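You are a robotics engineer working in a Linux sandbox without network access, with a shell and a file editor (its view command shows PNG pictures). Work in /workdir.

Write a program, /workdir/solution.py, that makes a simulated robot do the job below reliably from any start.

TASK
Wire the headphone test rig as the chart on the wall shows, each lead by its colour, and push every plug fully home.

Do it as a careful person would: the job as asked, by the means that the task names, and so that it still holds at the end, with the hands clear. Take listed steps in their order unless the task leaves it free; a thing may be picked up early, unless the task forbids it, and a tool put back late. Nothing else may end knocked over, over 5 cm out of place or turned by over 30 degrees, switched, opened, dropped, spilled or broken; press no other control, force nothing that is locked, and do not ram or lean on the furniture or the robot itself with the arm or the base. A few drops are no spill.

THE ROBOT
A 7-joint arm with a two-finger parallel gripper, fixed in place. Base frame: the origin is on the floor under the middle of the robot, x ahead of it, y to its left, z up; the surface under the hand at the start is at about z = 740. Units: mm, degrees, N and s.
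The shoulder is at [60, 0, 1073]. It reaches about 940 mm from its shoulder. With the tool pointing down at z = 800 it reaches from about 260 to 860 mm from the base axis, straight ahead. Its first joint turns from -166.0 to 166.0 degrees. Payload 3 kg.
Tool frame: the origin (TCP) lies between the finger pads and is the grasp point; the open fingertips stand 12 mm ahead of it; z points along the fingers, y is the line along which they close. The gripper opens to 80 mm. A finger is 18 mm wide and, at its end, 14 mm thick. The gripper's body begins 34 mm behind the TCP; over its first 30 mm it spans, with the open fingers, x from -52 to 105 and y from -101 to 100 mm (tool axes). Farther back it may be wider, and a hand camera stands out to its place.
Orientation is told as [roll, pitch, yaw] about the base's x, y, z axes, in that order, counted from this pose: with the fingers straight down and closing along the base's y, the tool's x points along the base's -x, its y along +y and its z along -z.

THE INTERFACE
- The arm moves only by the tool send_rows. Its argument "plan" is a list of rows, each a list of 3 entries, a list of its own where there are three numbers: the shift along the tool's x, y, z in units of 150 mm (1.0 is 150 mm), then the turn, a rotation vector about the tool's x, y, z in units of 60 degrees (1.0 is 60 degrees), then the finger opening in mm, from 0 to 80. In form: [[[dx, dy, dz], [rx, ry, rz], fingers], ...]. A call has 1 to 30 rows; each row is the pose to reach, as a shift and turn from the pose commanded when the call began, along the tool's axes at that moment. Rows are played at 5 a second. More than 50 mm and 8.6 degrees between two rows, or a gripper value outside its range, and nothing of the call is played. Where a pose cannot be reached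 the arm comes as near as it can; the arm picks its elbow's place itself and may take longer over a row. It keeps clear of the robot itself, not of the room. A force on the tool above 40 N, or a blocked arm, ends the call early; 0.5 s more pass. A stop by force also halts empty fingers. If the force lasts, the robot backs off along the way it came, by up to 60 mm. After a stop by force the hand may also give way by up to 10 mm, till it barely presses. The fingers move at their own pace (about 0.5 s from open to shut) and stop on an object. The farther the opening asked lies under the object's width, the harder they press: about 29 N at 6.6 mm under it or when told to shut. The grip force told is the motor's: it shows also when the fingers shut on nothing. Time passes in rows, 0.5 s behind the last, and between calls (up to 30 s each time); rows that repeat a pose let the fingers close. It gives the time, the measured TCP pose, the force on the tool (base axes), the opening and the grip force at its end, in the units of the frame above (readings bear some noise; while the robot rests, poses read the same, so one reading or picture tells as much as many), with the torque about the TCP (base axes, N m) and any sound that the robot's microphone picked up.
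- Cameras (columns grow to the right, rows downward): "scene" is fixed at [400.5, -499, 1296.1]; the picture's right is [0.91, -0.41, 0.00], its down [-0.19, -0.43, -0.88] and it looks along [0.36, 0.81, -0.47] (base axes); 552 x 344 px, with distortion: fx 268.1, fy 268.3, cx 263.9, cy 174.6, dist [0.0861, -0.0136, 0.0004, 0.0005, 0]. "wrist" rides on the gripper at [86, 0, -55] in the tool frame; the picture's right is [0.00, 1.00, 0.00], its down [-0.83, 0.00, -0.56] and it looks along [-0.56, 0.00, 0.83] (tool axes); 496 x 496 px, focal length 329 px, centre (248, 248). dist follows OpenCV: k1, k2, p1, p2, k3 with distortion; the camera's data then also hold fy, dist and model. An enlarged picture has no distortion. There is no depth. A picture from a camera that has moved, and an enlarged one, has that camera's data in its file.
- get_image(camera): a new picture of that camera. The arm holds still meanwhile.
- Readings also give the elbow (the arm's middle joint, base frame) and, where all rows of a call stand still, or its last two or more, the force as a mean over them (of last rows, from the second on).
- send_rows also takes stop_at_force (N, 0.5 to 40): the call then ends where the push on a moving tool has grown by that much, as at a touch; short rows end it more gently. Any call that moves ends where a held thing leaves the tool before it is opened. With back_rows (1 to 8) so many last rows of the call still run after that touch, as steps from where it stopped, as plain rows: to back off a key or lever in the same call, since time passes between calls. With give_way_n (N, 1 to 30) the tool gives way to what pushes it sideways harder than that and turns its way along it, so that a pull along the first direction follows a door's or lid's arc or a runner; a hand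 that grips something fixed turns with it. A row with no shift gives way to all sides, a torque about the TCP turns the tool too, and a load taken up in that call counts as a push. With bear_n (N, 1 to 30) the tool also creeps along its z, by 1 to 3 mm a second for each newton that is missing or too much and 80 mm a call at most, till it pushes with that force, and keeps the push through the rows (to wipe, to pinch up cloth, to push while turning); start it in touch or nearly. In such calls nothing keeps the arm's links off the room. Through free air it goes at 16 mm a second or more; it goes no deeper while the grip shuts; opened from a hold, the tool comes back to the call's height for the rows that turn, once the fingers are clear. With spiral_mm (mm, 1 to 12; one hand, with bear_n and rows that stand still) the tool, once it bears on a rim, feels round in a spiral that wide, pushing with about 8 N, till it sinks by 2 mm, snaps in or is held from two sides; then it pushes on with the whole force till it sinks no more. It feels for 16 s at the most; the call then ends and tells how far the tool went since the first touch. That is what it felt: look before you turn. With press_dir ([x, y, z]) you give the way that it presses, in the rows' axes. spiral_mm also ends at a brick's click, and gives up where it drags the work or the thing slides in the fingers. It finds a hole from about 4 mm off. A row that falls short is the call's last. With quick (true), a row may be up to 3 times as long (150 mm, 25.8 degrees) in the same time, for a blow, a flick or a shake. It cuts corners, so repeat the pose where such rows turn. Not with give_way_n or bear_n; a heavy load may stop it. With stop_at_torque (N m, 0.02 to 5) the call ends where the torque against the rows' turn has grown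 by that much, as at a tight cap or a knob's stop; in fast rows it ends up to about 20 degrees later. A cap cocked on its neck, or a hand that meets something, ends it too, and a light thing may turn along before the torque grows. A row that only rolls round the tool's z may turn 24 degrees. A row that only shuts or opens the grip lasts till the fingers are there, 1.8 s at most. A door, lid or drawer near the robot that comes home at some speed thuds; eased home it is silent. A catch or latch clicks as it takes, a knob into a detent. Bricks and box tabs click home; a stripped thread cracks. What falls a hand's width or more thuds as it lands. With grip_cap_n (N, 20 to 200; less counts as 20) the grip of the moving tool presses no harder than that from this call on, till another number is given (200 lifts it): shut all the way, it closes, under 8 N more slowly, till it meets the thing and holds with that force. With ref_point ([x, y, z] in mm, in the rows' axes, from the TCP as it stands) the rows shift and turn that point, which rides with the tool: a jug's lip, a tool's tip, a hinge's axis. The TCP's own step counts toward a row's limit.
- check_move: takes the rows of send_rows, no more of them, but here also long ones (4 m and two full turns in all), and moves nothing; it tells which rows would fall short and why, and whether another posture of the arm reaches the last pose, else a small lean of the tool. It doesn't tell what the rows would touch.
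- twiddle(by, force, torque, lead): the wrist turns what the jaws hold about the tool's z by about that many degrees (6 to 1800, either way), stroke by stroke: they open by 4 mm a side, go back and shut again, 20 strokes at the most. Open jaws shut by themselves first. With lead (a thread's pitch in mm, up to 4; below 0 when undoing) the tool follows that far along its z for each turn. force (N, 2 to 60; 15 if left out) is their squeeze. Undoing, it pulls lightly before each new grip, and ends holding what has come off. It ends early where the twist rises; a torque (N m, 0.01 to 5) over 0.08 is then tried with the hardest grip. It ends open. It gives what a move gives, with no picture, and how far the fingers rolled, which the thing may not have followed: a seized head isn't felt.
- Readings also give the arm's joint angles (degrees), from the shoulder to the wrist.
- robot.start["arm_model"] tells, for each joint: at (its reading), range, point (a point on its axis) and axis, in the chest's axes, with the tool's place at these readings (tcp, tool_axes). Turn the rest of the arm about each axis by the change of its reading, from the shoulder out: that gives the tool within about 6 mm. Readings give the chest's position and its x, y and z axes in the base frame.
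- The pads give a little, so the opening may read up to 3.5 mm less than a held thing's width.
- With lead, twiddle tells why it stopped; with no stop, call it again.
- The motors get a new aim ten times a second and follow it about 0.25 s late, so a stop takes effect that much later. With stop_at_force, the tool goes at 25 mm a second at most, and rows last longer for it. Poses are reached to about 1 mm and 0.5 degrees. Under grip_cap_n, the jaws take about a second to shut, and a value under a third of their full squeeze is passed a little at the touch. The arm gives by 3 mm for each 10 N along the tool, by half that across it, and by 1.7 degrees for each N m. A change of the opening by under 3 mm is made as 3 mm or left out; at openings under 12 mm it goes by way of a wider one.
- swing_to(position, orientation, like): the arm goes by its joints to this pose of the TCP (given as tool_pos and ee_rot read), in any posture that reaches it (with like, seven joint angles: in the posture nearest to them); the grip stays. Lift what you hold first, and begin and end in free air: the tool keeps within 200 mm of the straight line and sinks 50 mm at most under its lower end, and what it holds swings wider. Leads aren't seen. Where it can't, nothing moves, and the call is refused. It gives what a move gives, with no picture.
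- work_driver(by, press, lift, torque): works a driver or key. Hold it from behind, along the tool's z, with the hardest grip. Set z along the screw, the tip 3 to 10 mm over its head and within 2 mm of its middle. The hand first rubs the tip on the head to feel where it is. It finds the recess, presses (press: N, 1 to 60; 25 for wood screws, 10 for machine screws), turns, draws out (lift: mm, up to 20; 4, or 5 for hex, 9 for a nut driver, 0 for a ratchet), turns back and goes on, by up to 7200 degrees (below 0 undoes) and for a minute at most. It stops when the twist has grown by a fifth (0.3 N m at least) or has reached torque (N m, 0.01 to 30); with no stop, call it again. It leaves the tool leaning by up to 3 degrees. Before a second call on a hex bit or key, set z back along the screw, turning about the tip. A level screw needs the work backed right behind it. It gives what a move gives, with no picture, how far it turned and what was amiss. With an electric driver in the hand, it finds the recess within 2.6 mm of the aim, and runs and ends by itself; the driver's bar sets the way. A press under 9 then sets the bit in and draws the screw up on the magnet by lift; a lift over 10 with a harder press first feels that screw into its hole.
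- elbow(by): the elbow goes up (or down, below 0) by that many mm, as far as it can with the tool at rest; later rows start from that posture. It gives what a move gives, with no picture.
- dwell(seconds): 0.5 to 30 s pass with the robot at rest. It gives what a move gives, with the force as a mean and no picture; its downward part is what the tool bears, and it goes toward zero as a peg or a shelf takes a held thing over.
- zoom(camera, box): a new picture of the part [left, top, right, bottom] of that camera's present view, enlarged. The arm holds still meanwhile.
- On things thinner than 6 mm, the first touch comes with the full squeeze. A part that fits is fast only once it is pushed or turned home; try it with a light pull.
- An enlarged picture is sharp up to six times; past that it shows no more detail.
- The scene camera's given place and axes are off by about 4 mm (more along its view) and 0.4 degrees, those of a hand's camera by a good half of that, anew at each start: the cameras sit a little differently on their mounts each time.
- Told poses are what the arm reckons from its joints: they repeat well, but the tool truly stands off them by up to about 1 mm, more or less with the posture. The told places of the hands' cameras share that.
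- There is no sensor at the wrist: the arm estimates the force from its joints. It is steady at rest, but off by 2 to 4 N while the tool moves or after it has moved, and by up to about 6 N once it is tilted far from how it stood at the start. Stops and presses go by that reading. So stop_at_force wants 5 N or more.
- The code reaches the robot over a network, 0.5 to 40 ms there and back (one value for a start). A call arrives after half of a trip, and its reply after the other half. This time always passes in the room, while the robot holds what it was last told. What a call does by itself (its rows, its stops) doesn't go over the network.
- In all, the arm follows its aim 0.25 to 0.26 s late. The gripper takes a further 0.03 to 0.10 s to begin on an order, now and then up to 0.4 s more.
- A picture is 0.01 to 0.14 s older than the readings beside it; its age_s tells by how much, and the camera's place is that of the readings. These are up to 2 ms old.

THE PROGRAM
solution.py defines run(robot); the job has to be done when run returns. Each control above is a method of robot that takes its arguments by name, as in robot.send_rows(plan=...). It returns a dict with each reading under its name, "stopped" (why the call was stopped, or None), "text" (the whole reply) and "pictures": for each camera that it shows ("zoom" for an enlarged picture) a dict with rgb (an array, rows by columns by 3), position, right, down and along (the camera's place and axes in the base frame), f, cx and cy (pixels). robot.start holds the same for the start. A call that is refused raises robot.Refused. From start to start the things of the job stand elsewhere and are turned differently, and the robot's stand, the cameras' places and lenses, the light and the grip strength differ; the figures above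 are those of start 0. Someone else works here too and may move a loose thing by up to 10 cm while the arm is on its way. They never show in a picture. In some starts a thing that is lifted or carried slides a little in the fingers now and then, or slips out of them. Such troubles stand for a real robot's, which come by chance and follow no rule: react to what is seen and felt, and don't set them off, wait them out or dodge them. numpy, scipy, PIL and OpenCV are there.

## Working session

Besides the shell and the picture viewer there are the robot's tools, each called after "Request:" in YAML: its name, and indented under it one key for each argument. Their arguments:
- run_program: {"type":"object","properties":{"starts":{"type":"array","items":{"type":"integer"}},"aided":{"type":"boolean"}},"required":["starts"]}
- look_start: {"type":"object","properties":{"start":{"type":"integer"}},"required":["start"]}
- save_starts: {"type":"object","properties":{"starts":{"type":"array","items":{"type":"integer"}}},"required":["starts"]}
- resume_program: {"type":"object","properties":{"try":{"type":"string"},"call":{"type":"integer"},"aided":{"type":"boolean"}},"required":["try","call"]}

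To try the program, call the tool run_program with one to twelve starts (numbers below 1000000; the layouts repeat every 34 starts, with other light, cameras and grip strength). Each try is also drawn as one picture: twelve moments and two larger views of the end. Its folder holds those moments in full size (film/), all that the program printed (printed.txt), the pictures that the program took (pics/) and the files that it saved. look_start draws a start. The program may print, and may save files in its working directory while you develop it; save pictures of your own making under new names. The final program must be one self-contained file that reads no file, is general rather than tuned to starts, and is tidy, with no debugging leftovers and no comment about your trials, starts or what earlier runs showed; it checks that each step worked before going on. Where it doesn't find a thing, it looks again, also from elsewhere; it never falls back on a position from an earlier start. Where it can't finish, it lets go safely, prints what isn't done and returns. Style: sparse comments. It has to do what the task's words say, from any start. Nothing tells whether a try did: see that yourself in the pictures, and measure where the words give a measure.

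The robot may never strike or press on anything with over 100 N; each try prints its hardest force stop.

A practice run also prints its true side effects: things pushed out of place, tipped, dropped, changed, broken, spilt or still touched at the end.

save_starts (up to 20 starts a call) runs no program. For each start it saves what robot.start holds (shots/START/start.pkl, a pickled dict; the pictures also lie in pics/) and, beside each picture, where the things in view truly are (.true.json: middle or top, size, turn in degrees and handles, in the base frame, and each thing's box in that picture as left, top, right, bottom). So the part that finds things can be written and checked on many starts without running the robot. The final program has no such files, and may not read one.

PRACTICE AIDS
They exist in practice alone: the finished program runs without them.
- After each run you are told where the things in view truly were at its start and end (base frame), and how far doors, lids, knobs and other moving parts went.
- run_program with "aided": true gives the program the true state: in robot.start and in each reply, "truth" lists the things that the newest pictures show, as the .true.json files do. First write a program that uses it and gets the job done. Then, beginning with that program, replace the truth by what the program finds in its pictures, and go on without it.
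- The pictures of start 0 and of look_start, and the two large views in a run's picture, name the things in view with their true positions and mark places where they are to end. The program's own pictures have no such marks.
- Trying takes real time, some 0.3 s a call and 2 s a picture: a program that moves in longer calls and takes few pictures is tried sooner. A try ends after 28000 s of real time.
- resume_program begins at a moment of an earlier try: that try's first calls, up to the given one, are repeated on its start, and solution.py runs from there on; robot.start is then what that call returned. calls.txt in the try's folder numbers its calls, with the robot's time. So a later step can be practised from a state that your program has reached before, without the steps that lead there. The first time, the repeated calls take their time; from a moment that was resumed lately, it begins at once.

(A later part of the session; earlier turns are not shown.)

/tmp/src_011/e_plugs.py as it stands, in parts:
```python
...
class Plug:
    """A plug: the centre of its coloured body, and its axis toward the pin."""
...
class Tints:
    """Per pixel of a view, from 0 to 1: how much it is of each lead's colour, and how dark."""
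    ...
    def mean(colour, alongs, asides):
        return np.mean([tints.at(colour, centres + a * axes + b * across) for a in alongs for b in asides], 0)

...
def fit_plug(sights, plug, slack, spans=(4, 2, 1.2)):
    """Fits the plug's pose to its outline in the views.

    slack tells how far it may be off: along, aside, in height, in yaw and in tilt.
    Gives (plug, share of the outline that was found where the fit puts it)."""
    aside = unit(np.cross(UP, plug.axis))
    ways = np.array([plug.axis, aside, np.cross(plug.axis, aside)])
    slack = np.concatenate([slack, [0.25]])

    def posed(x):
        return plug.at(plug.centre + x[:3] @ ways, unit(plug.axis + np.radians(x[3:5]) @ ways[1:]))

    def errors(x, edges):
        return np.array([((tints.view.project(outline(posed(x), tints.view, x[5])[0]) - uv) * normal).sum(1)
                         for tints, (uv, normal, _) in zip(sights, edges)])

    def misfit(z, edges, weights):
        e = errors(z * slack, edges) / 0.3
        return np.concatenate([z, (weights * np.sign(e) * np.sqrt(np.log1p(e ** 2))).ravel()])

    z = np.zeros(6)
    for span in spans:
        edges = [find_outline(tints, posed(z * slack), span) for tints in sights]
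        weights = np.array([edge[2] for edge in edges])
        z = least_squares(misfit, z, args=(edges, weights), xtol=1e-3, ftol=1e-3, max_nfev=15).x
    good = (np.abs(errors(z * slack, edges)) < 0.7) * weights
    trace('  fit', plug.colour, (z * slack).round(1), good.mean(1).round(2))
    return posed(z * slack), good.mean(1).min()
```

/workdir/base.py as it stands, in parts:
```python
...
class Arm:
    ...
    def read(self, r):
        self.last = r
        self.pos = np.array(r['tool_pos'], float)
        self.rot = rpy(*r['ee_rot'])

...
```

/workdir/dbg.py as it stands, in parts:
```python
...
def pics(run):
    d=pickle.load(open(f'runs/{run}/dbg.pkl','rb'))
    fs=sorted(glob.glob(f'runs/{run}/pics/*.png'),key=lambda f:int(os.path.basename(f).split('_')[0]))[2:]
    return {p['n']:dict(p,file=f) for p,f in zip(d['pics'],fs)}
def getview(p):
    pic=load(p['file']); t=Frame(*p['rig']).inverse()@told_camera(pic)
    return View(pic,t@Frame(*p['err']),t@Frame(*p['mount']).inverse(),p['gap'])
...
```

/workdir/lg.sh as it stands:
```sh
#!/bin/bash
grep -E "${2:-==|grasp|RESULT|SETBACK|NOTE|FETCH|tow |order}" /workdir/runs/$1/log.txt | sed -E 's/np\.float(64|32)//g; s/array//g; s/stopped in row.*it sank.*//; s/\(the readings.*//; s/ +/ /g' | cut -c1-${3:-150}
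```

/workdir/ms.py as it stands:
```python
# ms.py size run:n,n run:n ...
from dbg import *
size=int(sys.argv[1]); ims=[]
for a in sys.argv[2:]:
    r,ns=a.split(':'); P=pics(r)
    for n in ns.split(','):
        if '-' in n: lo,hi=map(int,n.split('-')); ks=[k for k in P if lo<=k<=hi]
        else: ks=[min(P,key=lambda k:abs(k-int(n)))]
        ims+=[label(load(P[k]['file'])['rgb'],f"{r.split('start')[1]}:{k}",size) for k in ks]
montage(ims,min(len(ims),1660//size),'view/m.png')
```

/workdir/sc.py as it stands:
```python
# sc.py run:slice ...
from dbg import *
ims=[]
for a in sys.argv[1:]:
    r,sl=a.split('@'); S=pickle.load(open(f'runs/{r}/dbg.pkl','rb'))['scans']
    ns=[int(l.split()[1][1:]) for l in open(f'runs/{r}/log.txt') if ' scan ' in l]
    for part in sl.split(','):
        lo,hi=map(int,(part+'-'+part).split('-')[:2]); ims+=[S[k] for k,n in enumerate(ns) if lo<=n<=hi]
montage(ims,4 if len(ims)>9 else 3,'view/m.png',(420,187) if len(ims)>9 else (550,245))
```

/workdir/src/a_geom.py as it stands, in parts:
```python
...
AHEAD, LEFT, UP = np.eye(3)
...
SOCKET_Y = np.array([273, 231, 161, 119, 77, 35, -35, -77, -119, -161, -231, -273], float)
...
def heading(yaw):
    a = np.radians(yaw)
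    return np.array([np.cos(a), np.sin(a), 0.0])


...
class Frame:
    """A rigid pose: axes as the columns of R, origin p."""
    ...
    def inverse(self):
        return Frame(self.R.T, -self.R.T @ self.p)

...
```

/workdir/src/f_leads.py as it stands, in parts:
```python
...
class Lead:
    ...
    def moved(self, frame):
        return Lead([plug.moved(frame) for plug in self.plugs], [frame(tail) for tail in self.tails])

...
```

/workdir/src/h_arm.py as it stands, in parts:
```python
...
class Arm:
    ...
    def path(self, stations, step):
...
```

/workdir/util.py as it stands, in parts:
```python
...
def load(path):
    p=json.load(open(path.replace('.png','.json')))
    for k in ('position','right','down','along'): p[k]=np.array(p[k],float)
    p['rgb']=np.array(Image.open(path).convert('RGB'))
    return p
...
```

View /workdir/view/m.png

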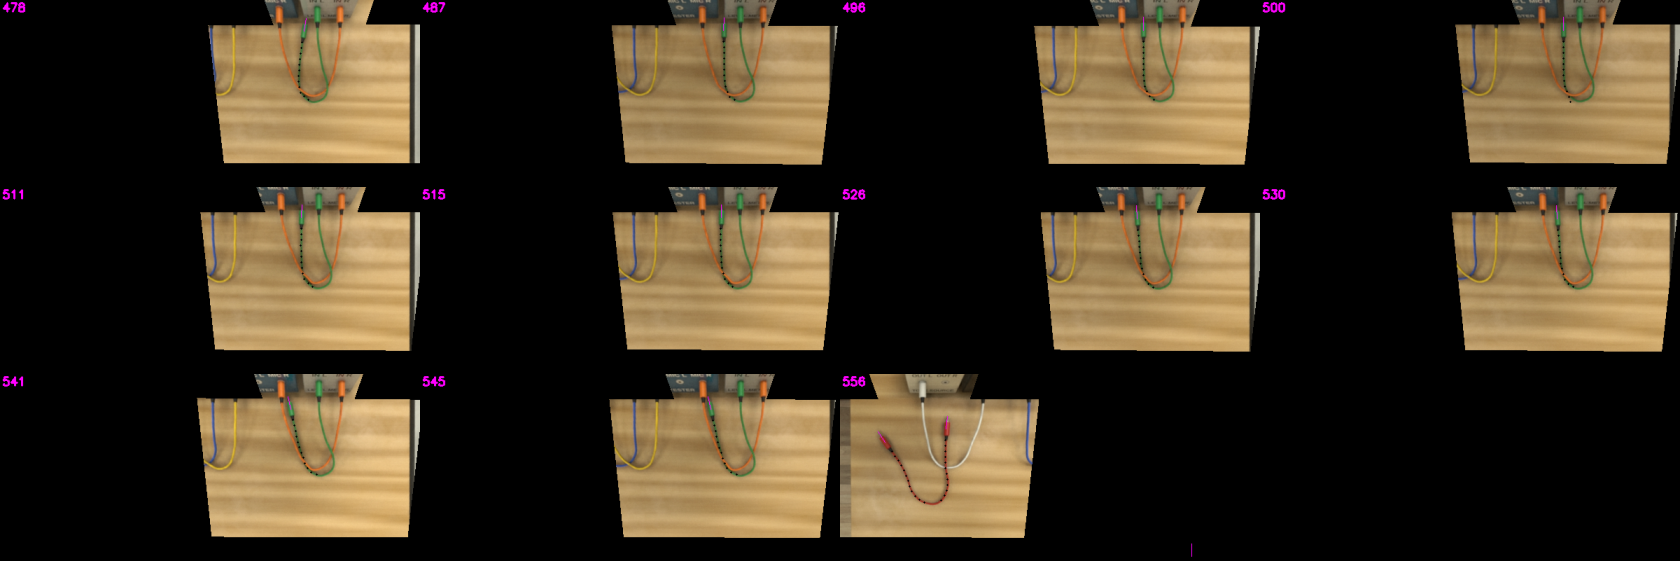

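```bash
cd /workdir && ./lg.sh 015_start13 "==|FETCH|tow|SETBACK|down" 150 | awk '{n=substr($2,2)+0; if (n>=440 && n<=530) print}'; ls runs/015_start12; cat runs/015_start12/printed.txt | tail -3; python3 sc.py 015_start13@440-480 015_start6@100-300 && echo ok
```

```text
 673.0 #445 tow ([(([-205., -259.]), -29), (([-230., -304.]), -29)], 124, (0.9), (4.9))
 673.0 #445 FETCH green [-194. -347.] [-334. -190.] 36 6
 679.5 #449 down 0.0 [0.6 0.1 0.3] [-0.1 -0.1 -0.5]
 693.0 #452 towed 2.7 [ 1. -0. 6.]
 701.6 #458 == green 10 [(([-236., -303.]), -30), (([-195., -235.]), -145)] [-1] 4.8
 711.2 #464 down [ 0.3 -0.2 -0.3] [-1.1 -0.7 -1.2]
 733.6 #478 tow ([(([-116., -189.]), -10)], 56, (4.9), (19.3))
 733.6 #478 FETCH green [-106. -191.] [-196. -179.] -4 -4
 738.9 #482 down -0.5 [0.7 0. 4.3] [ 0.4 -1. 1.6]
 740.0 #483 SETBACK green the fingers did not close on the cable alone
 744.6 #487 tow ([(([ -94., -212.]), 15)], 80, (5.2), (21.1))
 744.6 #487 FETCH green [-130. -202.] [-194. -241.] 4 19
 749.6 #491 down 0.0 [ 0.9 -1. 4.2] [ 0.6 -0.3 1.9]
 750.8 #492 SETBACK green the fingers did not close on the cable alone
 755.4 #496 == green 8 [(([ -25., -200.]), 0)] [] 12.0
 755.4 #496 SETBACK green the hand has no room at the plug
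 758.8 #500 tow ([(([ -28., -201.]), 13)], 116, (5.8), (25.8))
 758.8 #500 FETCH green [-164. -210.] [-162. -240.] 20 33
 763.9 #504 down -2.5 [ 0.6 -0.2 4.1] [ 0.3 -0.3 2.3]
 770.2 #507 towed 2.4 [2. 2. 7.]
 775.9 #511 == green 8 [(([ -26., -196.]), -2)] [] 12.0
 775.9 #511 SETBACK green the hand has no room at the plug
 779.1 #515 tow ([(([ -43., -198.]), 9)], 108, (5.8), (24.8))
 779.1 #515 FETCH green [-157. -203.] [-170. -230.] 27 38
 784.2 #519 down 0.0 [ 1. -0. 3.9] [-0.6 -0.6 1.9]
 790.4 #522 towed 2.4 [10. 15. 8.]
 796.0 #526 == green 8 [(([ -28., -187.]), 4)] [] 12.0
 796.0 #526 SETBACK green the hand has no room at the plug
 799.4 #530 tow ([(([ -49., -191.]), 14)], 104, (5.7), (24.5))
 799.4 #530 FETCH green [-155. -202.] [-171. -227.] 22 32
calls.txt
dbg.pkl
film
film.png
log.txt
pics
printed.txt
solution.py
seated 12
ok
```

View /workdir/view/m.png

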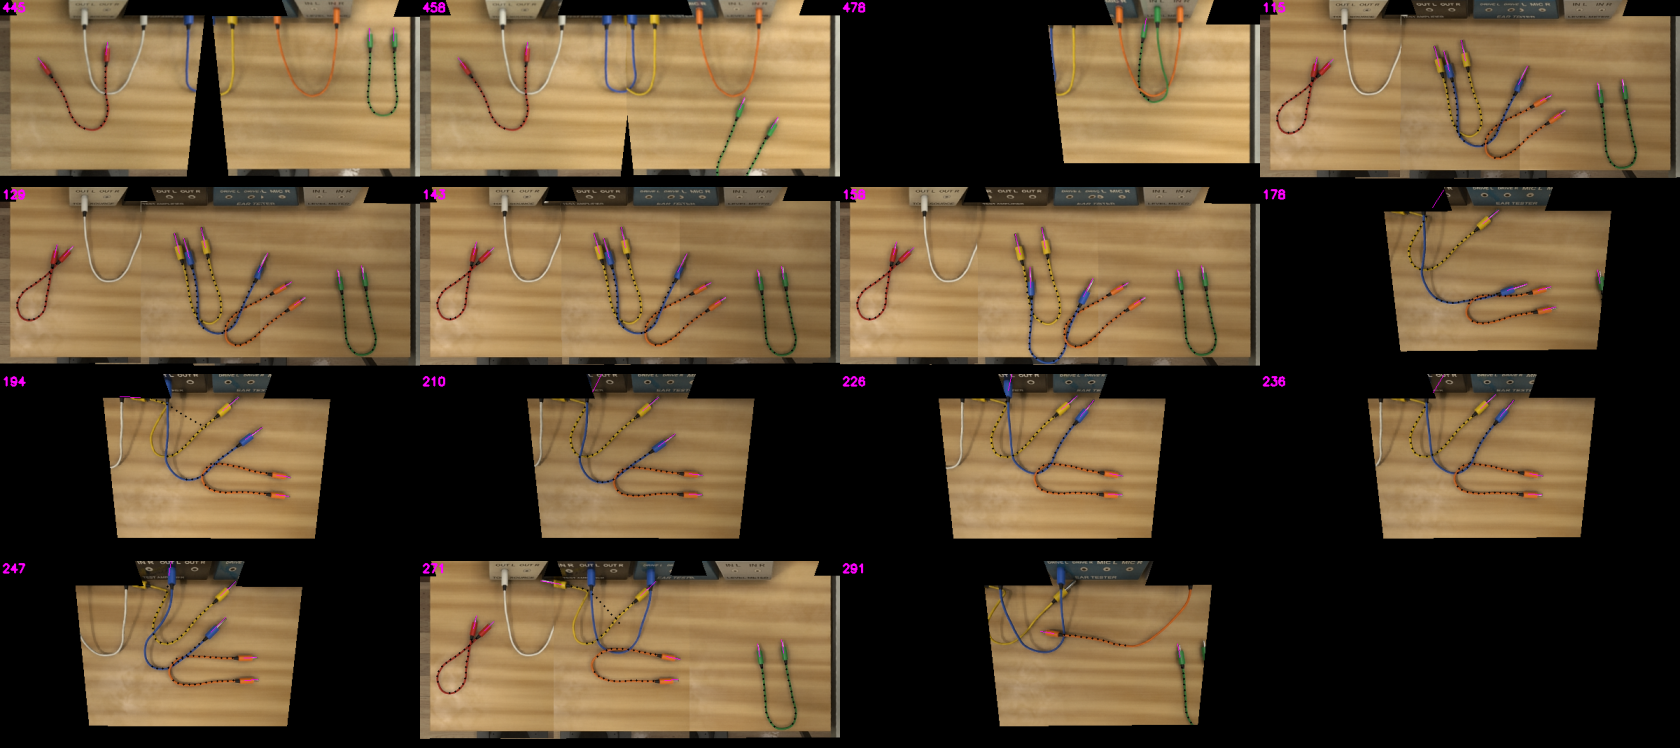

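```bash
cd /workdir && ./lg.sh 015_start6 "==|FETCH|SETBACK|FAULT|NOTE|RESULT|grasp" 130 | awk '{n=substr($2,2)+0; if (n>=140) print}' | cut -d' ' -f3- | head -70; python3 ms.py 270 015_start6:160-176
```

```text
#143 FETCH blue [-257. 20.] [-313. 42.] 45 45
#147 NOTE [] stopped in row 4: the force on the tool changed by as much as was asked; the commanded pose now lies on the ro
#158 == blue 4 [(([-176., 41.]), 3), (([-184., -62.]), -87)] [0, -1] 3.5
#162 grasp ((0.0), [4, 0, -8, 0, 5])
#165 NOTE slide back True
#176 RESULT blue 4 -1.0 0.79 0.75 1.0 0 heard: snap
#178 == blue 6 [(([-181., -80.]), -72)] [0] 2.5
#182 grasp ((1.9), [4, 0, -14, 0, 3])
#187 FAULT drop blue 6 6 12 [-118. -52. 827.]
#190 SETBACK blue fault
#194 == blue 6 [(([-101., -76.]), -53)] [0] 0.7
#198 grasp ((0.4), [4, 0, -14, 0, 5])
#202 FAULT slide blue 6 13 [-0.9 -0. 1. ]
#204 SETBACK blue the plug has slid in the fingers
#204 NOTE put down [-104. -70. 755.] [-119. -55. 758.]
#210 == blue 6 [(([-115., -61.]), -54)] [0] 0.0
#214 grasp ((0.4), [4, 0, -14, 0, 5])
#219 FAULT drop blue 6 8 10 [-68. -35. 823.]
#222 SETBACK blue fault
#226 == blue 6 [(([-50., -66.]), -39)] [0] 3.0
#230 grasp ((2.5), [4, 24, -14, 0, 5])
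#232 NOTE [] stopped in row 5: the force on the tool changed by as much as was asked; the commanded pose now lies on the ro
#232 SETBACK blue the fingers do not get down beside the plug
#236 FETCH blue [-84. -38.] [-143. 30.] -37 -45
#247 == blue 6 [(([-113., -3.]), -45)] [0] 0.1
#251 grasp ((1.1), [4, 12, -20, 0, 5])
#265 RESULT blue 6 -1.1 0.48 0.34 1.0 1 heard: snap
#271 == orange 11 [(([-216., -74.]), -87), (([-148., -105.]), 75)] [-1, 0] 0.0
#275 grasp ((0.0), [4, 0, -8, 0, 5])
#289 RESULT orange 11 -0.8 1.0 0.94 1.0 0 heard: snap
#291 FETCH orange [-121. -59.] [-184. -143.] 82 56
#302 == orange 9 [(([-169., -106.]), 87)] [0] 0.0
#306 grasp ((0.4), [4, 0, -14, 0, 5])
#320 RESULT orange 9 -0.6 1.0 0.94 1.0 0 heard: snap
#326 == green 8 [(([-165., -278.]), 9), (([-137., -294.]), -71)] [0] 3.6
#330 grasp ((0.4), [4, 0, -14, 0, 5])
#333 NOTE slide back False
#335 FAULT drop green 8 11 14 [ -66. -134. 824.]
#336 NOTE ['heard: thud'] None
#338 SETBACK green fault
#346 FETCH yellow [-128. 70.] [-303. -16.] -54 -29
#350 NOTE [] stopped in row 4: the force on the tool changed by as much as was asked; the commanded pose now lies on the ro
#352 NOTE [] stopped in row 7: the force on the tool changed by as much as was asked; the commanded pose now lies on the ro
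#353 NOTE [] stopped in row 8: the force on the tool changed by as much as was asked; the commanded pose now lies on the ro
#359 FETCH yellow [-134. 86.] [-316. 155.] -70 -78
#376 FETCH green [-212. -152.] [-292. -111.] 34 38
#391 == green 10 [(([-197., -243.]), -39), (([-139., -125.]), 62)] [-1, 0] 0.9
#395 grasp ((0.0), [4, 0, -8, 0, 5])
#409 RESULT green 10 -0.7 1.0 0.94 1.0 0 heard: snap
#411 == green 8 [(([-124., -114.]), 56)] [0] 0.2
#415 grasp ((0.7), [4, -12, -14, 0, 5])
#419 FAULT slide green 8 -13 [ 4. -0. 3.]
#421 SETBACK green the plug has slid in the fingers
#421 NOTE put down [-127. -120. 755.] [-142. -105. 758.]
#427 == green 8 [(([-136., -99.]), 65)] [0] 0.0
#431 grasp ((1.1), [4, -12, -20, 0, 5])
#445 RESULT green 8 -0.8 1.0 0.94 1.0 0 heard: snap
#447 == yellow 7 [(([-205., 61.]), -28), (([-137., 98.]), 71)] [] 4.1
#451 grasp ((0.4), [4, 0, -14, 0, 5])
#454 NOTE slide back False
#456 FAULT drop yellow 7 6 16 [-177. 23. 825.]
#459 SETBACK yellow fault
#465 == yellow 7 [(([-168., 22.]), -29), (([-137., 98.]), 71)] [] 10.6
#469 grasp ((1.2), [4, 12, -20, 0, 5])
#472 NOTE slide back False
#483 RESULT yellow 7 -0.8 1.0 0.94 1.0 0 heard: snap
#485 == yellow 5 [(([-154., 119.]), 90)] [0] 0.8
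#489 grasp ((0.7), [4, -12, -14, 0, 5])
#503 RESULT yellow 5 -0.9 1.0 0.85 1.0 0 heard: snap
#505 FETCH red [-223. 411.] [-265. 394.] 15 29
```

View /workdir/view/m.png

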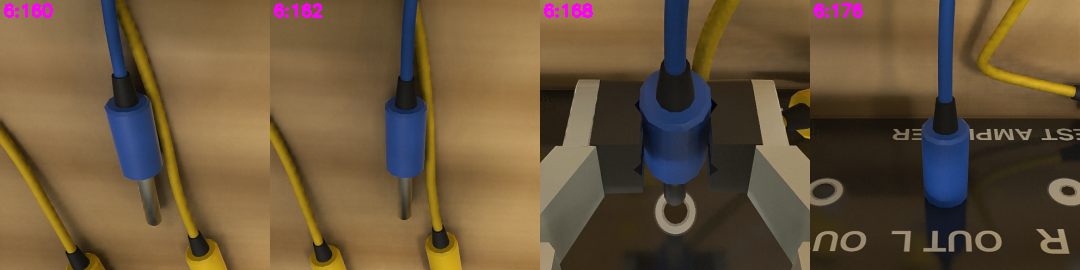

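```bash
cd /workdir && ./lg.sh 015_start16 "." 170 | awk '{n=substr($2,2)+0; if (n>=233 && n<=238) print}'; echo; grep -h "carried fit" runs/01[2-5]_start*/log.txt | awk '{print $NF}' | sort -n | uniq -c | tr '\n' ';'; echo; grep "carried \[" runs/01[2-5]_start*/log.txt | awk '{t=$NF; if (t>9||t<-6) print}' | sed -E 's/ +/ /g' | cut -c6-170; grep -c "left the tool" runs/0*_start*/log.txt | grep -v ":0"; python3 ms.py 400 015_start16:229-235
```

```text
 365.6 #233 FAULT slide green 10 12 [ 2.7 -0. -2.3]
 368.7 #234 carried 10.5 [-0.1 -1.3 -1.1] [24.0, 39.9, -3.4, 110.5, 56.8, 13.2, -76.8]
 368.7 #235 carried [ -46.1 -230.9 784.9] yaw -0 tilt 0.0 | err [-2.7 0.3 4.8] yaw -14.3 | true z 780.1 tilt 28
 368.7 #235 fit green [ 0.7 -0.4 0.3 0.4 4.3 -0.1] [0.73]
 368.7 #235 carried fit [ -45.4 -231.3 785.2] yaw 0 tilt 4.3 | err [-2. -0.1 5.1] yaw -13.9 | true z 780.1 tilt 28
 388.2 #237 spiral [-9.3 -0.7 -7.3] [-2.4 0.1 -0.4] 
 389.7 #238 push [ -8.9 -232.1 776.9] [-19.2 3.8 1.2] 

      1 -13;      1 -10;      2 -8;      2 -6;      1 -4.6;      1 -3.3;      1 -3;      7 -2;     15 -1;      1 -0.2;      5 -0.1;    130 -0;      1 -0.0;      3 0.0;      3 0.1;      2 0.2;      1 0.4;      1 0.9;     14 1;      3 1.1;      1 1.3;      1 1.6;      8 2;      1 2.2;      3 3;      1 4;      1 5;      1 6;      1 7;      1 8;      1 8.8;      3 10;      1 15;      1 28;
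015_start14/log.txt: 137.9 #93 carried [-46. 160.8 785.6] yaw -0 tilt 0.3 | err [ 0.2 0.9 -2.7] yaw 1.9 | true z 788.3 tilt -10
015_start14/log.txt: 380.3 #246 carried [-62.1 -76.5 784.6] yaw 0 tilt -0.1 | err [3.7 1.2 0.2] yaw 0.2 | true z 784.4 tilt -8
015_start16/log.txt: 242.8 #160 carried [-62.2 34.8 784.9] yaw 0 tilt -0.0 | err [ 0.9 -0.1 0.5] yaw -1.0 | true z 784.4 tilt -8
015_start16/log.txt: 368.7 #235 carried [ -46.1 -230.9 784.9] yaw -0 tilt 0.0 | err [-2.7 0.3 4.8] yaw -14.3 | true z 780.1 tilt 28
015_start16/log.txt: 583.4 #369 carried [-46.3 161.2 785.4] yaw 0 tilt 0.1 | err [ 2.7 -0.3 -2.2] yaw -2.8 | true z 787.7 tilt 10
015_start16/log.txt: 890.4 #572 carried [-46.1 119.5 785.1] yaw 0 tilt -0.2 | err [-4.3 0.2 0.6] yaw 0.0 | true z 784.5 tilt 15
015_start6/log.txt: 318.9 #204 carried [-61.9 -35.2 785.5] yaw -0 tilt -0.0 | err [ 2.6 0.4 -1.8] yaw -3.1 | true z 787.3 tilt 10
015_start6/log.txt: 673.7 #421 carried [ -46.1 -119.5 785.1] yaw 0 tilt -0.1 | err [-4.3 -0.1 -3.3] yaw -6.0 | true z 788.4 tilt -13
015_start9/log.txt: 560.5 #385 carried [-46.2 118.6 785.2] yaw -0 tilt 0.1 | err [ 4.4 -1.2 -0.4] yaw -2.3 | true z 785.7 tilt 10
runs/011_start0/log.txt:1
runs/015_start16/log.txt:2
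```

View /workdir/view/m.png

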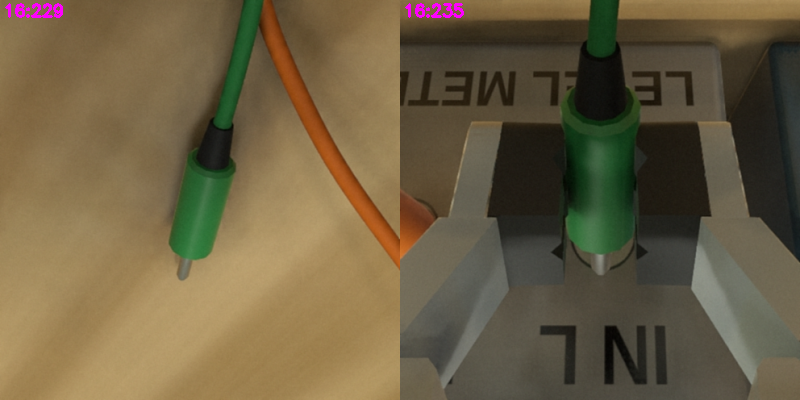

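```bash
cd /workdir && cat > t_q.py <<'E'
import glob,re,collections
H=collections.defaultdict(list)
for f in sorted(glob.glob('runs/01[2-5]_start*/log.txt')):
    L=open(f).read().splitlines()
    for i,l in enumerate(L):
        if 'carried fit' in l:
            fake=any('FAULT slide' in x for x in L[i-5:i])
            q=float(re.findall(r'\[([\d.]+)\]',L[i-1])[-1]); c=L[i-1].split()[3]
            H[c,fake].append(q)
for k in sorted(H): print(k,len(H[k]),sorted(H[k])[:9])
E
python3 t_q.py; cat t_inhand.py | head -40
```

```text
('blue', False) 34 [0.76, 0.76, 0.8, 0.82, 0.82, 0.86, 0.87, 0.88, 0.88]
('blue', True) 2 [0.71, 0.99]
('green', False) 32 [0.68, 0.79, 0.82, 0.91, 0.91, 0.91, 0.94, 0.94, 0.94]
('green', True) 4 [0.56, 0.73, 0.91, 0.97]
('orange', False) 33 [0.66, 0.67, 0.68, 0.71, 0.73, 0.74, 0.75, 0.78, 0.79]
('orange', True) 4 [0.62, 0.68, 0.82, 0.83]
('red', False) 32 [0.68, 0.72, 0.75, 0.76, 0.76, 0.8, 0.82, 0.82, 0.82]
('red', True) 3 [0.85, 0.86, 1.0]
('white', False) 34 [0.41, 0.44, 0.47, 0.5, 0.53, 0.55, 0.55, 0.57, 0.58]
('white', True) 5 [0.15, 0.44, 0.53, 0.56, 0.79]
('yellow', False) 34 [0.59, 0.68, 0.68, 0.69, 0.69, 0.73, 0.75, 0.76, 0.77]
('yellow', True) 3 [0.68, 0.79, 0.91]
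from dbg import *
import re
def trace(*a): pass
rows=[]
for run in [os.path.basename(r) for r in sorted(glob.glob('runs/014_start*'))]:
    P=pics(run); colour=None
    for l in open(f'runs/{run}/log.txt'):
        if ' == ' in l: colour=l.split()[3]
        m=re.match(r'\s*\S+ #(\d+) carried \[(.*?)\] yaw (\S+) tilt (\S+) \| err \[(.*?)\] yaw \S+ \| true z \S+ tilt (\S+)',l)
        if not m: continue
        n=int(m[1]); c=np.array(m[2].split(),float); t=np.radians(float(m[4])); e=np.array(m[5].split(),float); tt=np.radians(float(m[6]))
        plug=Plug(colour,colour in('blue','yellow'),c,[np.cos(t),0,np.sin(t)]); true=plug.at(c-e,[np.cos(tt),0,np.sin(tt)])
        T=Tints(getview(P[n]),P[n]['wood'])
        r=[(plug.tip-true.tip)[[0,2]]]
        for sl in ([3,1,.01,1,.01],[2,1,.7,1,.01],[2,1,1.5,1,.01],[2,1,1,1,2],[1,1,.5,1,1]):
            r.append((fit_plug([T],plug,sl)[0].tip-true.tip)[[0,2]])
        rows.append(r)
rows=np.array(rows); print(len(rows)); print('mean',rows.mean(0).round(2).tolist()); print('std',rows.std(0).round(2).tolist()); print('max',np.abs(rows).max(0).round(1).tolist())
```

```bash
cd /workdir && cat > t_q2.py <<'E'
from dbg import *
import re
src=open('src/e_plugs.py').read().replace('return posed(z * slack), good.mean(1).min()','return posed(z * slack), good[0], z*slack'); exec(src)
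H=collections.defaultdict(list)
for run in [os.path.basename(r) for r in sorted(glob.glob('runs/01[45]_start*'))]:
    try: P=pics(run)
    except Exception as e: print(run,e); continue
    colour=None; fake=''
    for l in open(f'runs/{run}/log.txt'):
        if ' == ' in l: colour=l.split()[3]; fake=''
        if 'FAULT slide' in l: fake=' '.join(l.split()[6:])
        m=re.match(r'\s*\S+ #(\d+) carried \[(.*?)\] yaw (\S+) tilt (\S+)',l)
        if not m: continue
        n=int(m[1]); c=np.array(m[2].split(),float); t=np.radians(float(m[4]))
        plug=Plug(colour,colour in('blue','yellow'),c,[np.cos(t),0,np.sin(t)])
        T=Tints(getview(P[n]),P[n]['wood'])
        p,g,x=fit_plug([T],plug,[2.5,1,1.2,1,3])
        r=(g[:20].mean().round(2),g[20:29].mean().round(2),g[29:].mean().round(2))
        if fake: print(run[9:],n,colour,fake,'|',*r,x[[0,2,4]].round(1))
        else: H[colour].append(r+tuple(x[[0,2,4]]))
for c,v in H.items():
    v=np.array(v); print(c,'front',np.sort(v[:,1])[:5],'boot',np.sort(v[:,2])[:4],'x',v[:,3:].mean(0).round(1),v[:,3:].std(0).round(1))
E
python3 t_q2.py
```

```text
12 25 white 0 [-4. 0. 0.6] | 0.61 0.22 1.0 [-0.4 -0.7  5. ]
12 93 white 8 [-2.9 0. -1.9] | 0.09 0.0 0.2 [-0.  -0.4  1. ]
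12 153 orange -5 [-1.8 0. 2.7] | 0.71 1.0 0.0 [1.7 0.5 0.8]
12 327 green -7 [-3.5 -0. -0.9] | 0.9 1.0 1.0 [-2.2 -2.7 -6. ]
13 153 orange 12 [3.4 0. 1.2] | 0.9 0.11 0.0 [-0.1  0.1 -5.9]
13 242 blue 6 [ 3.6 -0. 2.4] | 0.97 1.0 1.0 [0.9 3.6 5.5]
13 577 red 0 [-3. -0. 2.3] | 0.77 1.0 1.0 [-1.2 -0.1  1.3]
14 77 white 4 [-0.5 0. 1.4] | 0.65 1.0 1.0 [3.6 2.6 9.7]
14 93 white -11 [-1. 0. 2.2] | 0.45 1.0 0.0 [-0.2 -0.2 -0.7]
14 211 green -2 [ 3.7 -0. -1.7] | 0.95 1.0 1.0 [-0.3 -0.4 -3.4]
14 246 yellow -8 [-2.7 0. -0.3] | 0.5 0.89 1.0 [-2.4 -0.7 -6.9]
14 320 yellow -6 [ 5. 0. -2.7] | 0.85 1.0 1.0 [ 2.6  0.  -5.4]
14 391 orange 6 [ 4.9 0. -0.9] | 0.9 0.57 1.0 [-1.5 -0.9 -3.2]
16 160 yellow -8 [-1. 0. -0.5] | 0.65 1.0 1.0 [-0.5 -0.4 -6.9]
16 235 green 12 [ 2.7 -0. -2.3] | 0.7 1.0 0.0 [0.6 0.3 4.1]
16 369 white 10 [-1.2 0. 2.7] | 0.48 0.22 1.0 [-1.  -0.2  5.5]
6 105 red 4 [5.8 0. 1.4] | 1.0 1.0 1.0 [5.6 2.5 4.5]
6 204 blue 13 [-0.9 -0. 1. ] | 0.9 0.16 1.0 [-4.2  1.1  9.2]
6 421 green -13 [ 4. -0. 3.] | 0.5 1.0 0.0 [3.3 1.3 2. ]
9 83 orange 8 [-0.1 -0. 1.8] | 0.7 1.0 1.0 [0.7 1.4 8.8]
9 385 red 10 [-1.5 -0. 1. ] | 1.0 1.0 0.0 [2.5 1.2 4.3]
white front [0.33000001 0.47999999 0.54000002 0.56       0.56      ] boot [0.80000001 0.85000002 1.         1.        ] x [ 0.8 -0.1  1.7] [1.  0.3 1.1]
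orange front [0.47       0.56       0.77999997 0.77999997 0.77999997] boot [0.80000001 1.         1.         1.        ] x [ 1.1 -0.   0.7] [1.3 0.5 0.8]
yellow front [0.80000001 0.88999999 0.88999999 0.88999999 0.89999998] boot [1. 1. 1. 1.] x [-0.8  0.8 -0.2] [1.2 0.6 1. ]
red front [0.77999997 0.88999999 0.99000001 0.99000001 1.        ] boot [1. 1. 1. 1.] x [0.8 0.1 1.4] [1.3 0.5 2.8]
green front [1. 1. 1. 1. 1.] boot [1. 1. 1. 1.] x [-0.5 -0.1  0.2] [0.8 0.3 0.9]
blue front [0.40000001 0.63       0.63999999 0.72000003 0.79000002] boot [1. 1. 1. 1.] x [-2.2  1.  -0.6] [1.  0.4 0.8]
```

```bash
cd /workdir && cat > t_j.py <<'E'
from dbg import *
for run in [os.path.basename(r) for r in sorted(glob.glob('runs/01[245]_start*'))]:
    J=np.array(pickle.load(open(f'runs/{run}/dbg.pkl','rb'))['joints'])
    dj=np.abs(np.diff(J[:,2]))
    ks=np.flatnonzero(dj>22)[:5]
    print(run,'j4max',J[:,3].max(),'j3',J[:,2].min(),J[:,2].max(),'j5',J[:,4].min(),J[:,4].max(),'j2min',J[:,1].min(), 'j6',J[:,5].min(),J[:,5].max())
    if run in('015_start14','014_start3'):
      for k in ks: print('    ',k,J[k].round().astype(int).tolist(),J[k+1].round().astype(int).tolist())
E
python3 t_j.py
```

```text
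012_start2 j4max 164.9 j3 -48.2 21.5 j5 -16.9 30.4 j2min -13.3 j6 -3.1 97.7
012_start23 j4max 159.8 j3 -28.0 29.4 j5 -16.8 24.3 j2min -0.7 j6 -0.8 98.0
012_start4 j4max 166.9 j3 -33.7 25.9 j5 -13.3 29.7 j2min -4.8 j6 -0.5 97.1
012_start7 j4max 164.8 j3 -26.0 38.0 j5 -29.2 16.6 j2min -11.0 j6 -10.4 98.3
014_start1 j4max 164.5 j3 -43.3 36.0 j5 -59.5 47.6 j2min -20.1 j6 -7.9 97.6
014_start10 j4max 152.2 j3 -14.3 52.7 j5 -46.8 9.2 j2min -5.5 j6 5.8 97.3
014_start11 j4max 154.0 j3 -41.6 23.2 j5 -12.6 20.0 j2min -0.4 j6 -14.9 102.3
014_start15 j4max 165.5 j3 -58.4 21.1 j5 -16.5 72.6 j2min -14.3 j6 4.2 91.4
014_start21 j4max 158.5 j3 -46.7 39.6 j5 -20.1 36.1 j2min -2.5 j6 4.6 101.8
014_start22 j4max 153.4 j3 -15.7 42.2 j5 -37.1 16.5 j2min -2.9 j6 -0.7 102.5
014_start23 j4max 159.6 j3 -27.1 30.7 j5 -17.3 23.7 j2min -0.7 j6 -1.3 98.1
014_start3 j4max 171.0 j3 -80.3 16.4 j5 -16.0 64.1 j2min -23.0 j6 -13.8 94.3
     27 [90, 22, -31, 137, 10, 22, 66] [63, 32, -8, 123, 9, 18, 4]
     140 [73, 17, 6, 165, 39, -3, -7] [102, -4, -37, 171, -11, 12, 30]
     145 [100, 10, -29, 154, 19, 10, -5] [81, 22, -7, 150, 35, 1, -19]
     148 [77, 26, -2, 148, 36, -2, -20] [99, 13, -26, 153, 25, 9, -10]
     174 [84, 5, -44, 162, 15, 14, -66] [68, 19, -20, 156, 48, 8, -92]
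015_start12 j4max 152.5 j3 -32.8 42.6 j5 -28.0 28.5 j2min -4.2 j6 -13.9 101.2
015_start13 j4max 167.2 j3 -23.3 90.8 j5 -101.1 40.4 j2min -33.9 j6 -21.9 110.2
015_start14 j4max 170.5 j3 -142.0 44.9 j5 -104.0 58.8 j2min -98.9 j6 -25.1 110.1
     23 [53, 16, 3, 142, -6, 12, 43] [84, 32, -29, 142, -32, -9, 63]
     33 [67, 15, -15, 143, -31, 3, 47] [50, 17, 11, 111, 4, 78, 14]
     47 [51, 16, 8, 111, 4, 78, 12] [63, 17, -16, 145, -25, -2, 36]
     58 [91, 12, -37, 154, -19, -2, 38] [70, 16, -14, 112, 8, 78, 7]
     125 [39, 14, -13, 146, -35, 15, 91] [11, 28, 15, 137, -36, 4, 15]
015_start16 j4max 170.3 j3 -59.6 43.2 j5 -83.0 64.1 j2min -21.4 j6 -20.4 93.9
015_start6 j4max 170.4 j3 -46.2 70.3 j5 -89.6 24.9 j2min -26.7 j6 -20.7 103.3
015_start9 j4max 173.9 j3 -40.6 68.0 j5 -26.0 164.3 j2min -18.4 j6 -33.1 94.9
```

```bash
cd /workdir && cat t_partner.py | head -30
```

```text
from dbg import *
import re
rows=[]
for f in sorted(glob.glob('runs/01[1-9]_start*/log.txt')+glob.glob('runs/0[2-9]*_start*/log.txt')):
    prev=None
    for l in open(f):
        if 'SETBACK' in l: prev=None
        if ' == ' in l or (' tow ' in l and prev):
            if ' tow ' in l: print('towed partner',f,prev); prev=None; continue
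            v=[float(x) for x in re.findall(r'-?\d+\.?\d*',l.split(' == ')[1].split(')] [')[0].replace('float64',''))]
            if len(v)==7: prev=v
            elif prev:
                side=np.sign(SOCKET_Y[int(v[0])]-SOCKET_Y[int(prev[0])]); y0=SOCKET_Y[int(prev[0])]
                rows.append([prev[1],(prev[2]-y0)*side,prev[3]*side,prev[4],(prev[5]-y0)*side,prev[6]*side,v[1],(v[2]-y0)*side,v[3]*side]); prev=None
rows=np.array(rows); np.save('partner.npy',rows)
im=np.full((700,1100,3),255,np.uint8); px=lambda x,y:(int(500+y*2.2),int(-x*2.2+10))
cv2.circle(im,px(-38,0),6,(0,0,0),-1); cv2.circle(im,px(-38,112),6,(0,0,0),1)
for x in range(0,-301,-50): cv2.putText(im,str(x),(0,px(x,0)[1]+5),0,.45,(0,0,0),1)
for y in range(-200,251,50): cv2.putText(im,str(y),(px(0,y)[0]-10,690),0,.45,(0,0,0),1)
for r in rows:
    big=np.hypot(r[6]-r[3],r[7]-r[4])>25
    if big: cv2.line(im,px(*r[:2]),px(*r[3:5]),(150,200,150),1); cv2.circle(im,px(*r[:2]),3,(0,160,0),-1)
    cv2.line(im,px(*r[3:5]),px(*r[6:8]),(255,0,0) if big else (0,0,255),1); cv2.circle(im,px(*r[3:5]),3,(0,0,255),-1)
    cv2.line(im,px(*r[6:8]),px(*(r[6:8]+7*heading(r[8])[:2])),(0,0,0),2)
Image.fromarray(im).save('view/m.png'); print(len(rows))
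```

```bash
cd /workdir && cat > t_partner2.py <<'E'
from dbg import *
import re
def true_plugs(p,colour):
    out=[]
    for t in p['truth'] or []:
        if t['name']==colour+' plug':
            a=np.radians(t.get('tilt',0)); ax=heading(t['yaw']+90)*np.sin(a)-UP*np.cos(a); w=colour in('blue','yellow')
            out.append(Plug(colour,w,np.array(t['centre'])-ax*(10 if w else 2),ax).moved(Frame(*p['rig']).inverse()))
    return out
rows=[]
for d in sorted(glob.glob('runs/01[1-9]_start*')):
    try: P={p['n']:p for p in pickle.load(open(d+'/dbg.pkl','rb'))['pics']}
    except Exception: continue
    prev=None; last=0
    for l in open(d+'/log.txt'):
        try: n=int(l.split()[1][1:])
        except Exception: continue
        if 'SETBACK' in l: prev=None
        if ' scan ' in l and prev and n in P:
            c,s,a,b=prev; prev=None
            q=[p for p in true_plugs(P[n],c) if p.centre[2]<775]
            if q:
                side=-1 if s%4<2 else 1; f=lambda p:[p.centre[0],(p.centre[1]-SOCKET_Y[s])*side,p.yaw*side]
                rows.append(f(a)+f(b)+f(q[0])+[a.wide])
        if ' == ' in l:
            c=l.split()[3]; v=[float(x) for x in re.findall(r'-?\d+\.?\d*',l.split(' == ')[1].split(')] [')[0].replace('float64',''))]
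            if len(v)==7:
                for k in range(n,n-6,-1):
                    if k in P and len(q:=true_plugs(P[k],c))==2:
                        q.sort(key=lambda p:np.hypot(*(p.centre[:2]-v[1:3]))); prev=(c,int(v[0]),*q); break
rows=np.array(rows); np.save('partner2.npy',rows); print(len(rows))
mv=np.hypot(*(rows[:,6:8]-rows[:,3:5]).T)
for r in sorted(rows[mv>22].tolist(),key=lambda r:r[4]): print(*['%d'%x for x in r[:3]],'|',*['%d'%x for x in r[3:6]],'>',*['%d'%x for x in r[6:]])
print('still:',[(int(r[0]),int(r[4])) for r in sorted(rows[mv<=22].tolist(),key=lambda r:r[4])])
E
python3 t_partner2.py
```

```text
93
-181 -136 46 | -248 -88 53 > -246 49 124 0
-202 -88 29 | -239 -35 27 > -227 42 107 1
-185 -67 9 | -193 -16 9 > -183 93 87 0
-237 -72 -29 | -196 -4 -20 > -29 28 -9 0
-218 4 -38 | -179 69 -29 > -105 96 46 0
-242 28 -37 | -206 80 -38 > -156 100 68 1
-247 50 -45 | -194 94 -43 > -152 106 67 1
-146 48 15 | -160 97 15 > -190 127 71 0
-248 57 -47 | -194 99 -42 > -148 113 65 1
-248 54 -47 | -193 100 -41 > -152 114 66 1
-246 74 -62 | -184 100 -60 > -132 103 57 1
-247 55 -46 | -192 100 -40 > -154 114 67 1
-174 54 -9 | -167 106 -9 > -138 122 65 0
-238 50 -37 | -182 110 -32 > -136 128 65 0
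-261 73 -50 | -196 110 -47 > -158 123 68 1
-239 61 -46 | -188 111 -40 > -154 117 70 1
-172 67 -31 | -145 112 -30 > -110 119 49 0
-239 66 -43 | -189 117 -38 > -159 125 71 1
-244 62 -37 | -200 118 -25 > -142 137 69 0
-202 68 9 | -212 119 10 > -189 132 86 0
-202 68 9 | -212 119 10 > -190 132 86 0
-238 72 -40 | -188 125 -36 > -160 130 74 1
-244 61 -41 | -178 125 -30 > -142 137 68 0
-225 64 -39 | -168 133 -30 > -142 144 68 0
-244 66 -41 | -175 133 -30 > -143 144 68 0
-182 103 -27 | -161 152 -20 > -130 155 68 0
-221 117 24 | -258 157 28 > -232 159 112 0
-222 113 13 | -239 167 20 > -216 166 106 0
-164 117 -1 | -163 169 -1 > -138 151 67 0
-199 122 7 | -205 173 7 > -231 186 108 0
-215 198 -88 | -165 193 -100 > -114 264 87 0
-176 156 -6 | -170 208 -6 > -152 191 83 0
-161 168 -13 | -149 219 -13 > -132 185 75 0
-223 179 -42 | -174 222 -44 > -153 206 82 1
-223 184 -39 | -185 224 -39 > -161 205 86 1
-162 190 -33 | -134 234 -33 > -117 187 69 0
-139 190 -9 | -130 241 -9 > -122 182 70 0
-182 178 -3 | -167 245 0 > -151 188 83 0
-166 99 -26 | -174 245 36 > -154 196 88 1
-180 178 -3 | -169 247 0 > -152 188 83 0
-163 189 -4 | -148 253 -2 > -137 182 77 0
-67 206 20 | -86 254 20 > -99 177 61 0
-156 177 -2 | -173 263 5 > -155 186 82 0
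-140 187 3 | -159 265 10 > -146 186 79 0
-162 169 -12 | -164 269 -1 > -151 194 79 0
-135 185 8 | -172 271 18 > -157 192 83 0
-145 188 4 | -168 272 10 > -155 191 82 0
still: [(-208, -104), (-84, 84), (-71, 87), (-71, 87), (-100, 88), (-203, 89), (-68, 98), (-75, 99), (-137, 100), (-75, 101), (-66, 102), (-178, 102), (-201, 103), (-203, 103), (-143, 104), (-197, 106), (-196, 109), (-121, 110), (-50, 124), (-138, 126), (-220, 127), (-92, 130), (-94, 137), (-146, 138), (-199, 141), (-176, 147), (-105, 149), (-46, 151), (-106, 158), (-72, 160), (-125, 162), (-65, 164), (-138, 167), (-87, 167), (-121, 170), (-95, 174), (-64, 175), (-163, 176), (-118, 182), (-97, 183), (-71, 183), (-71, 183), (-40, 194), (-67, 194), (-148, 198), (-117, 208)]
```

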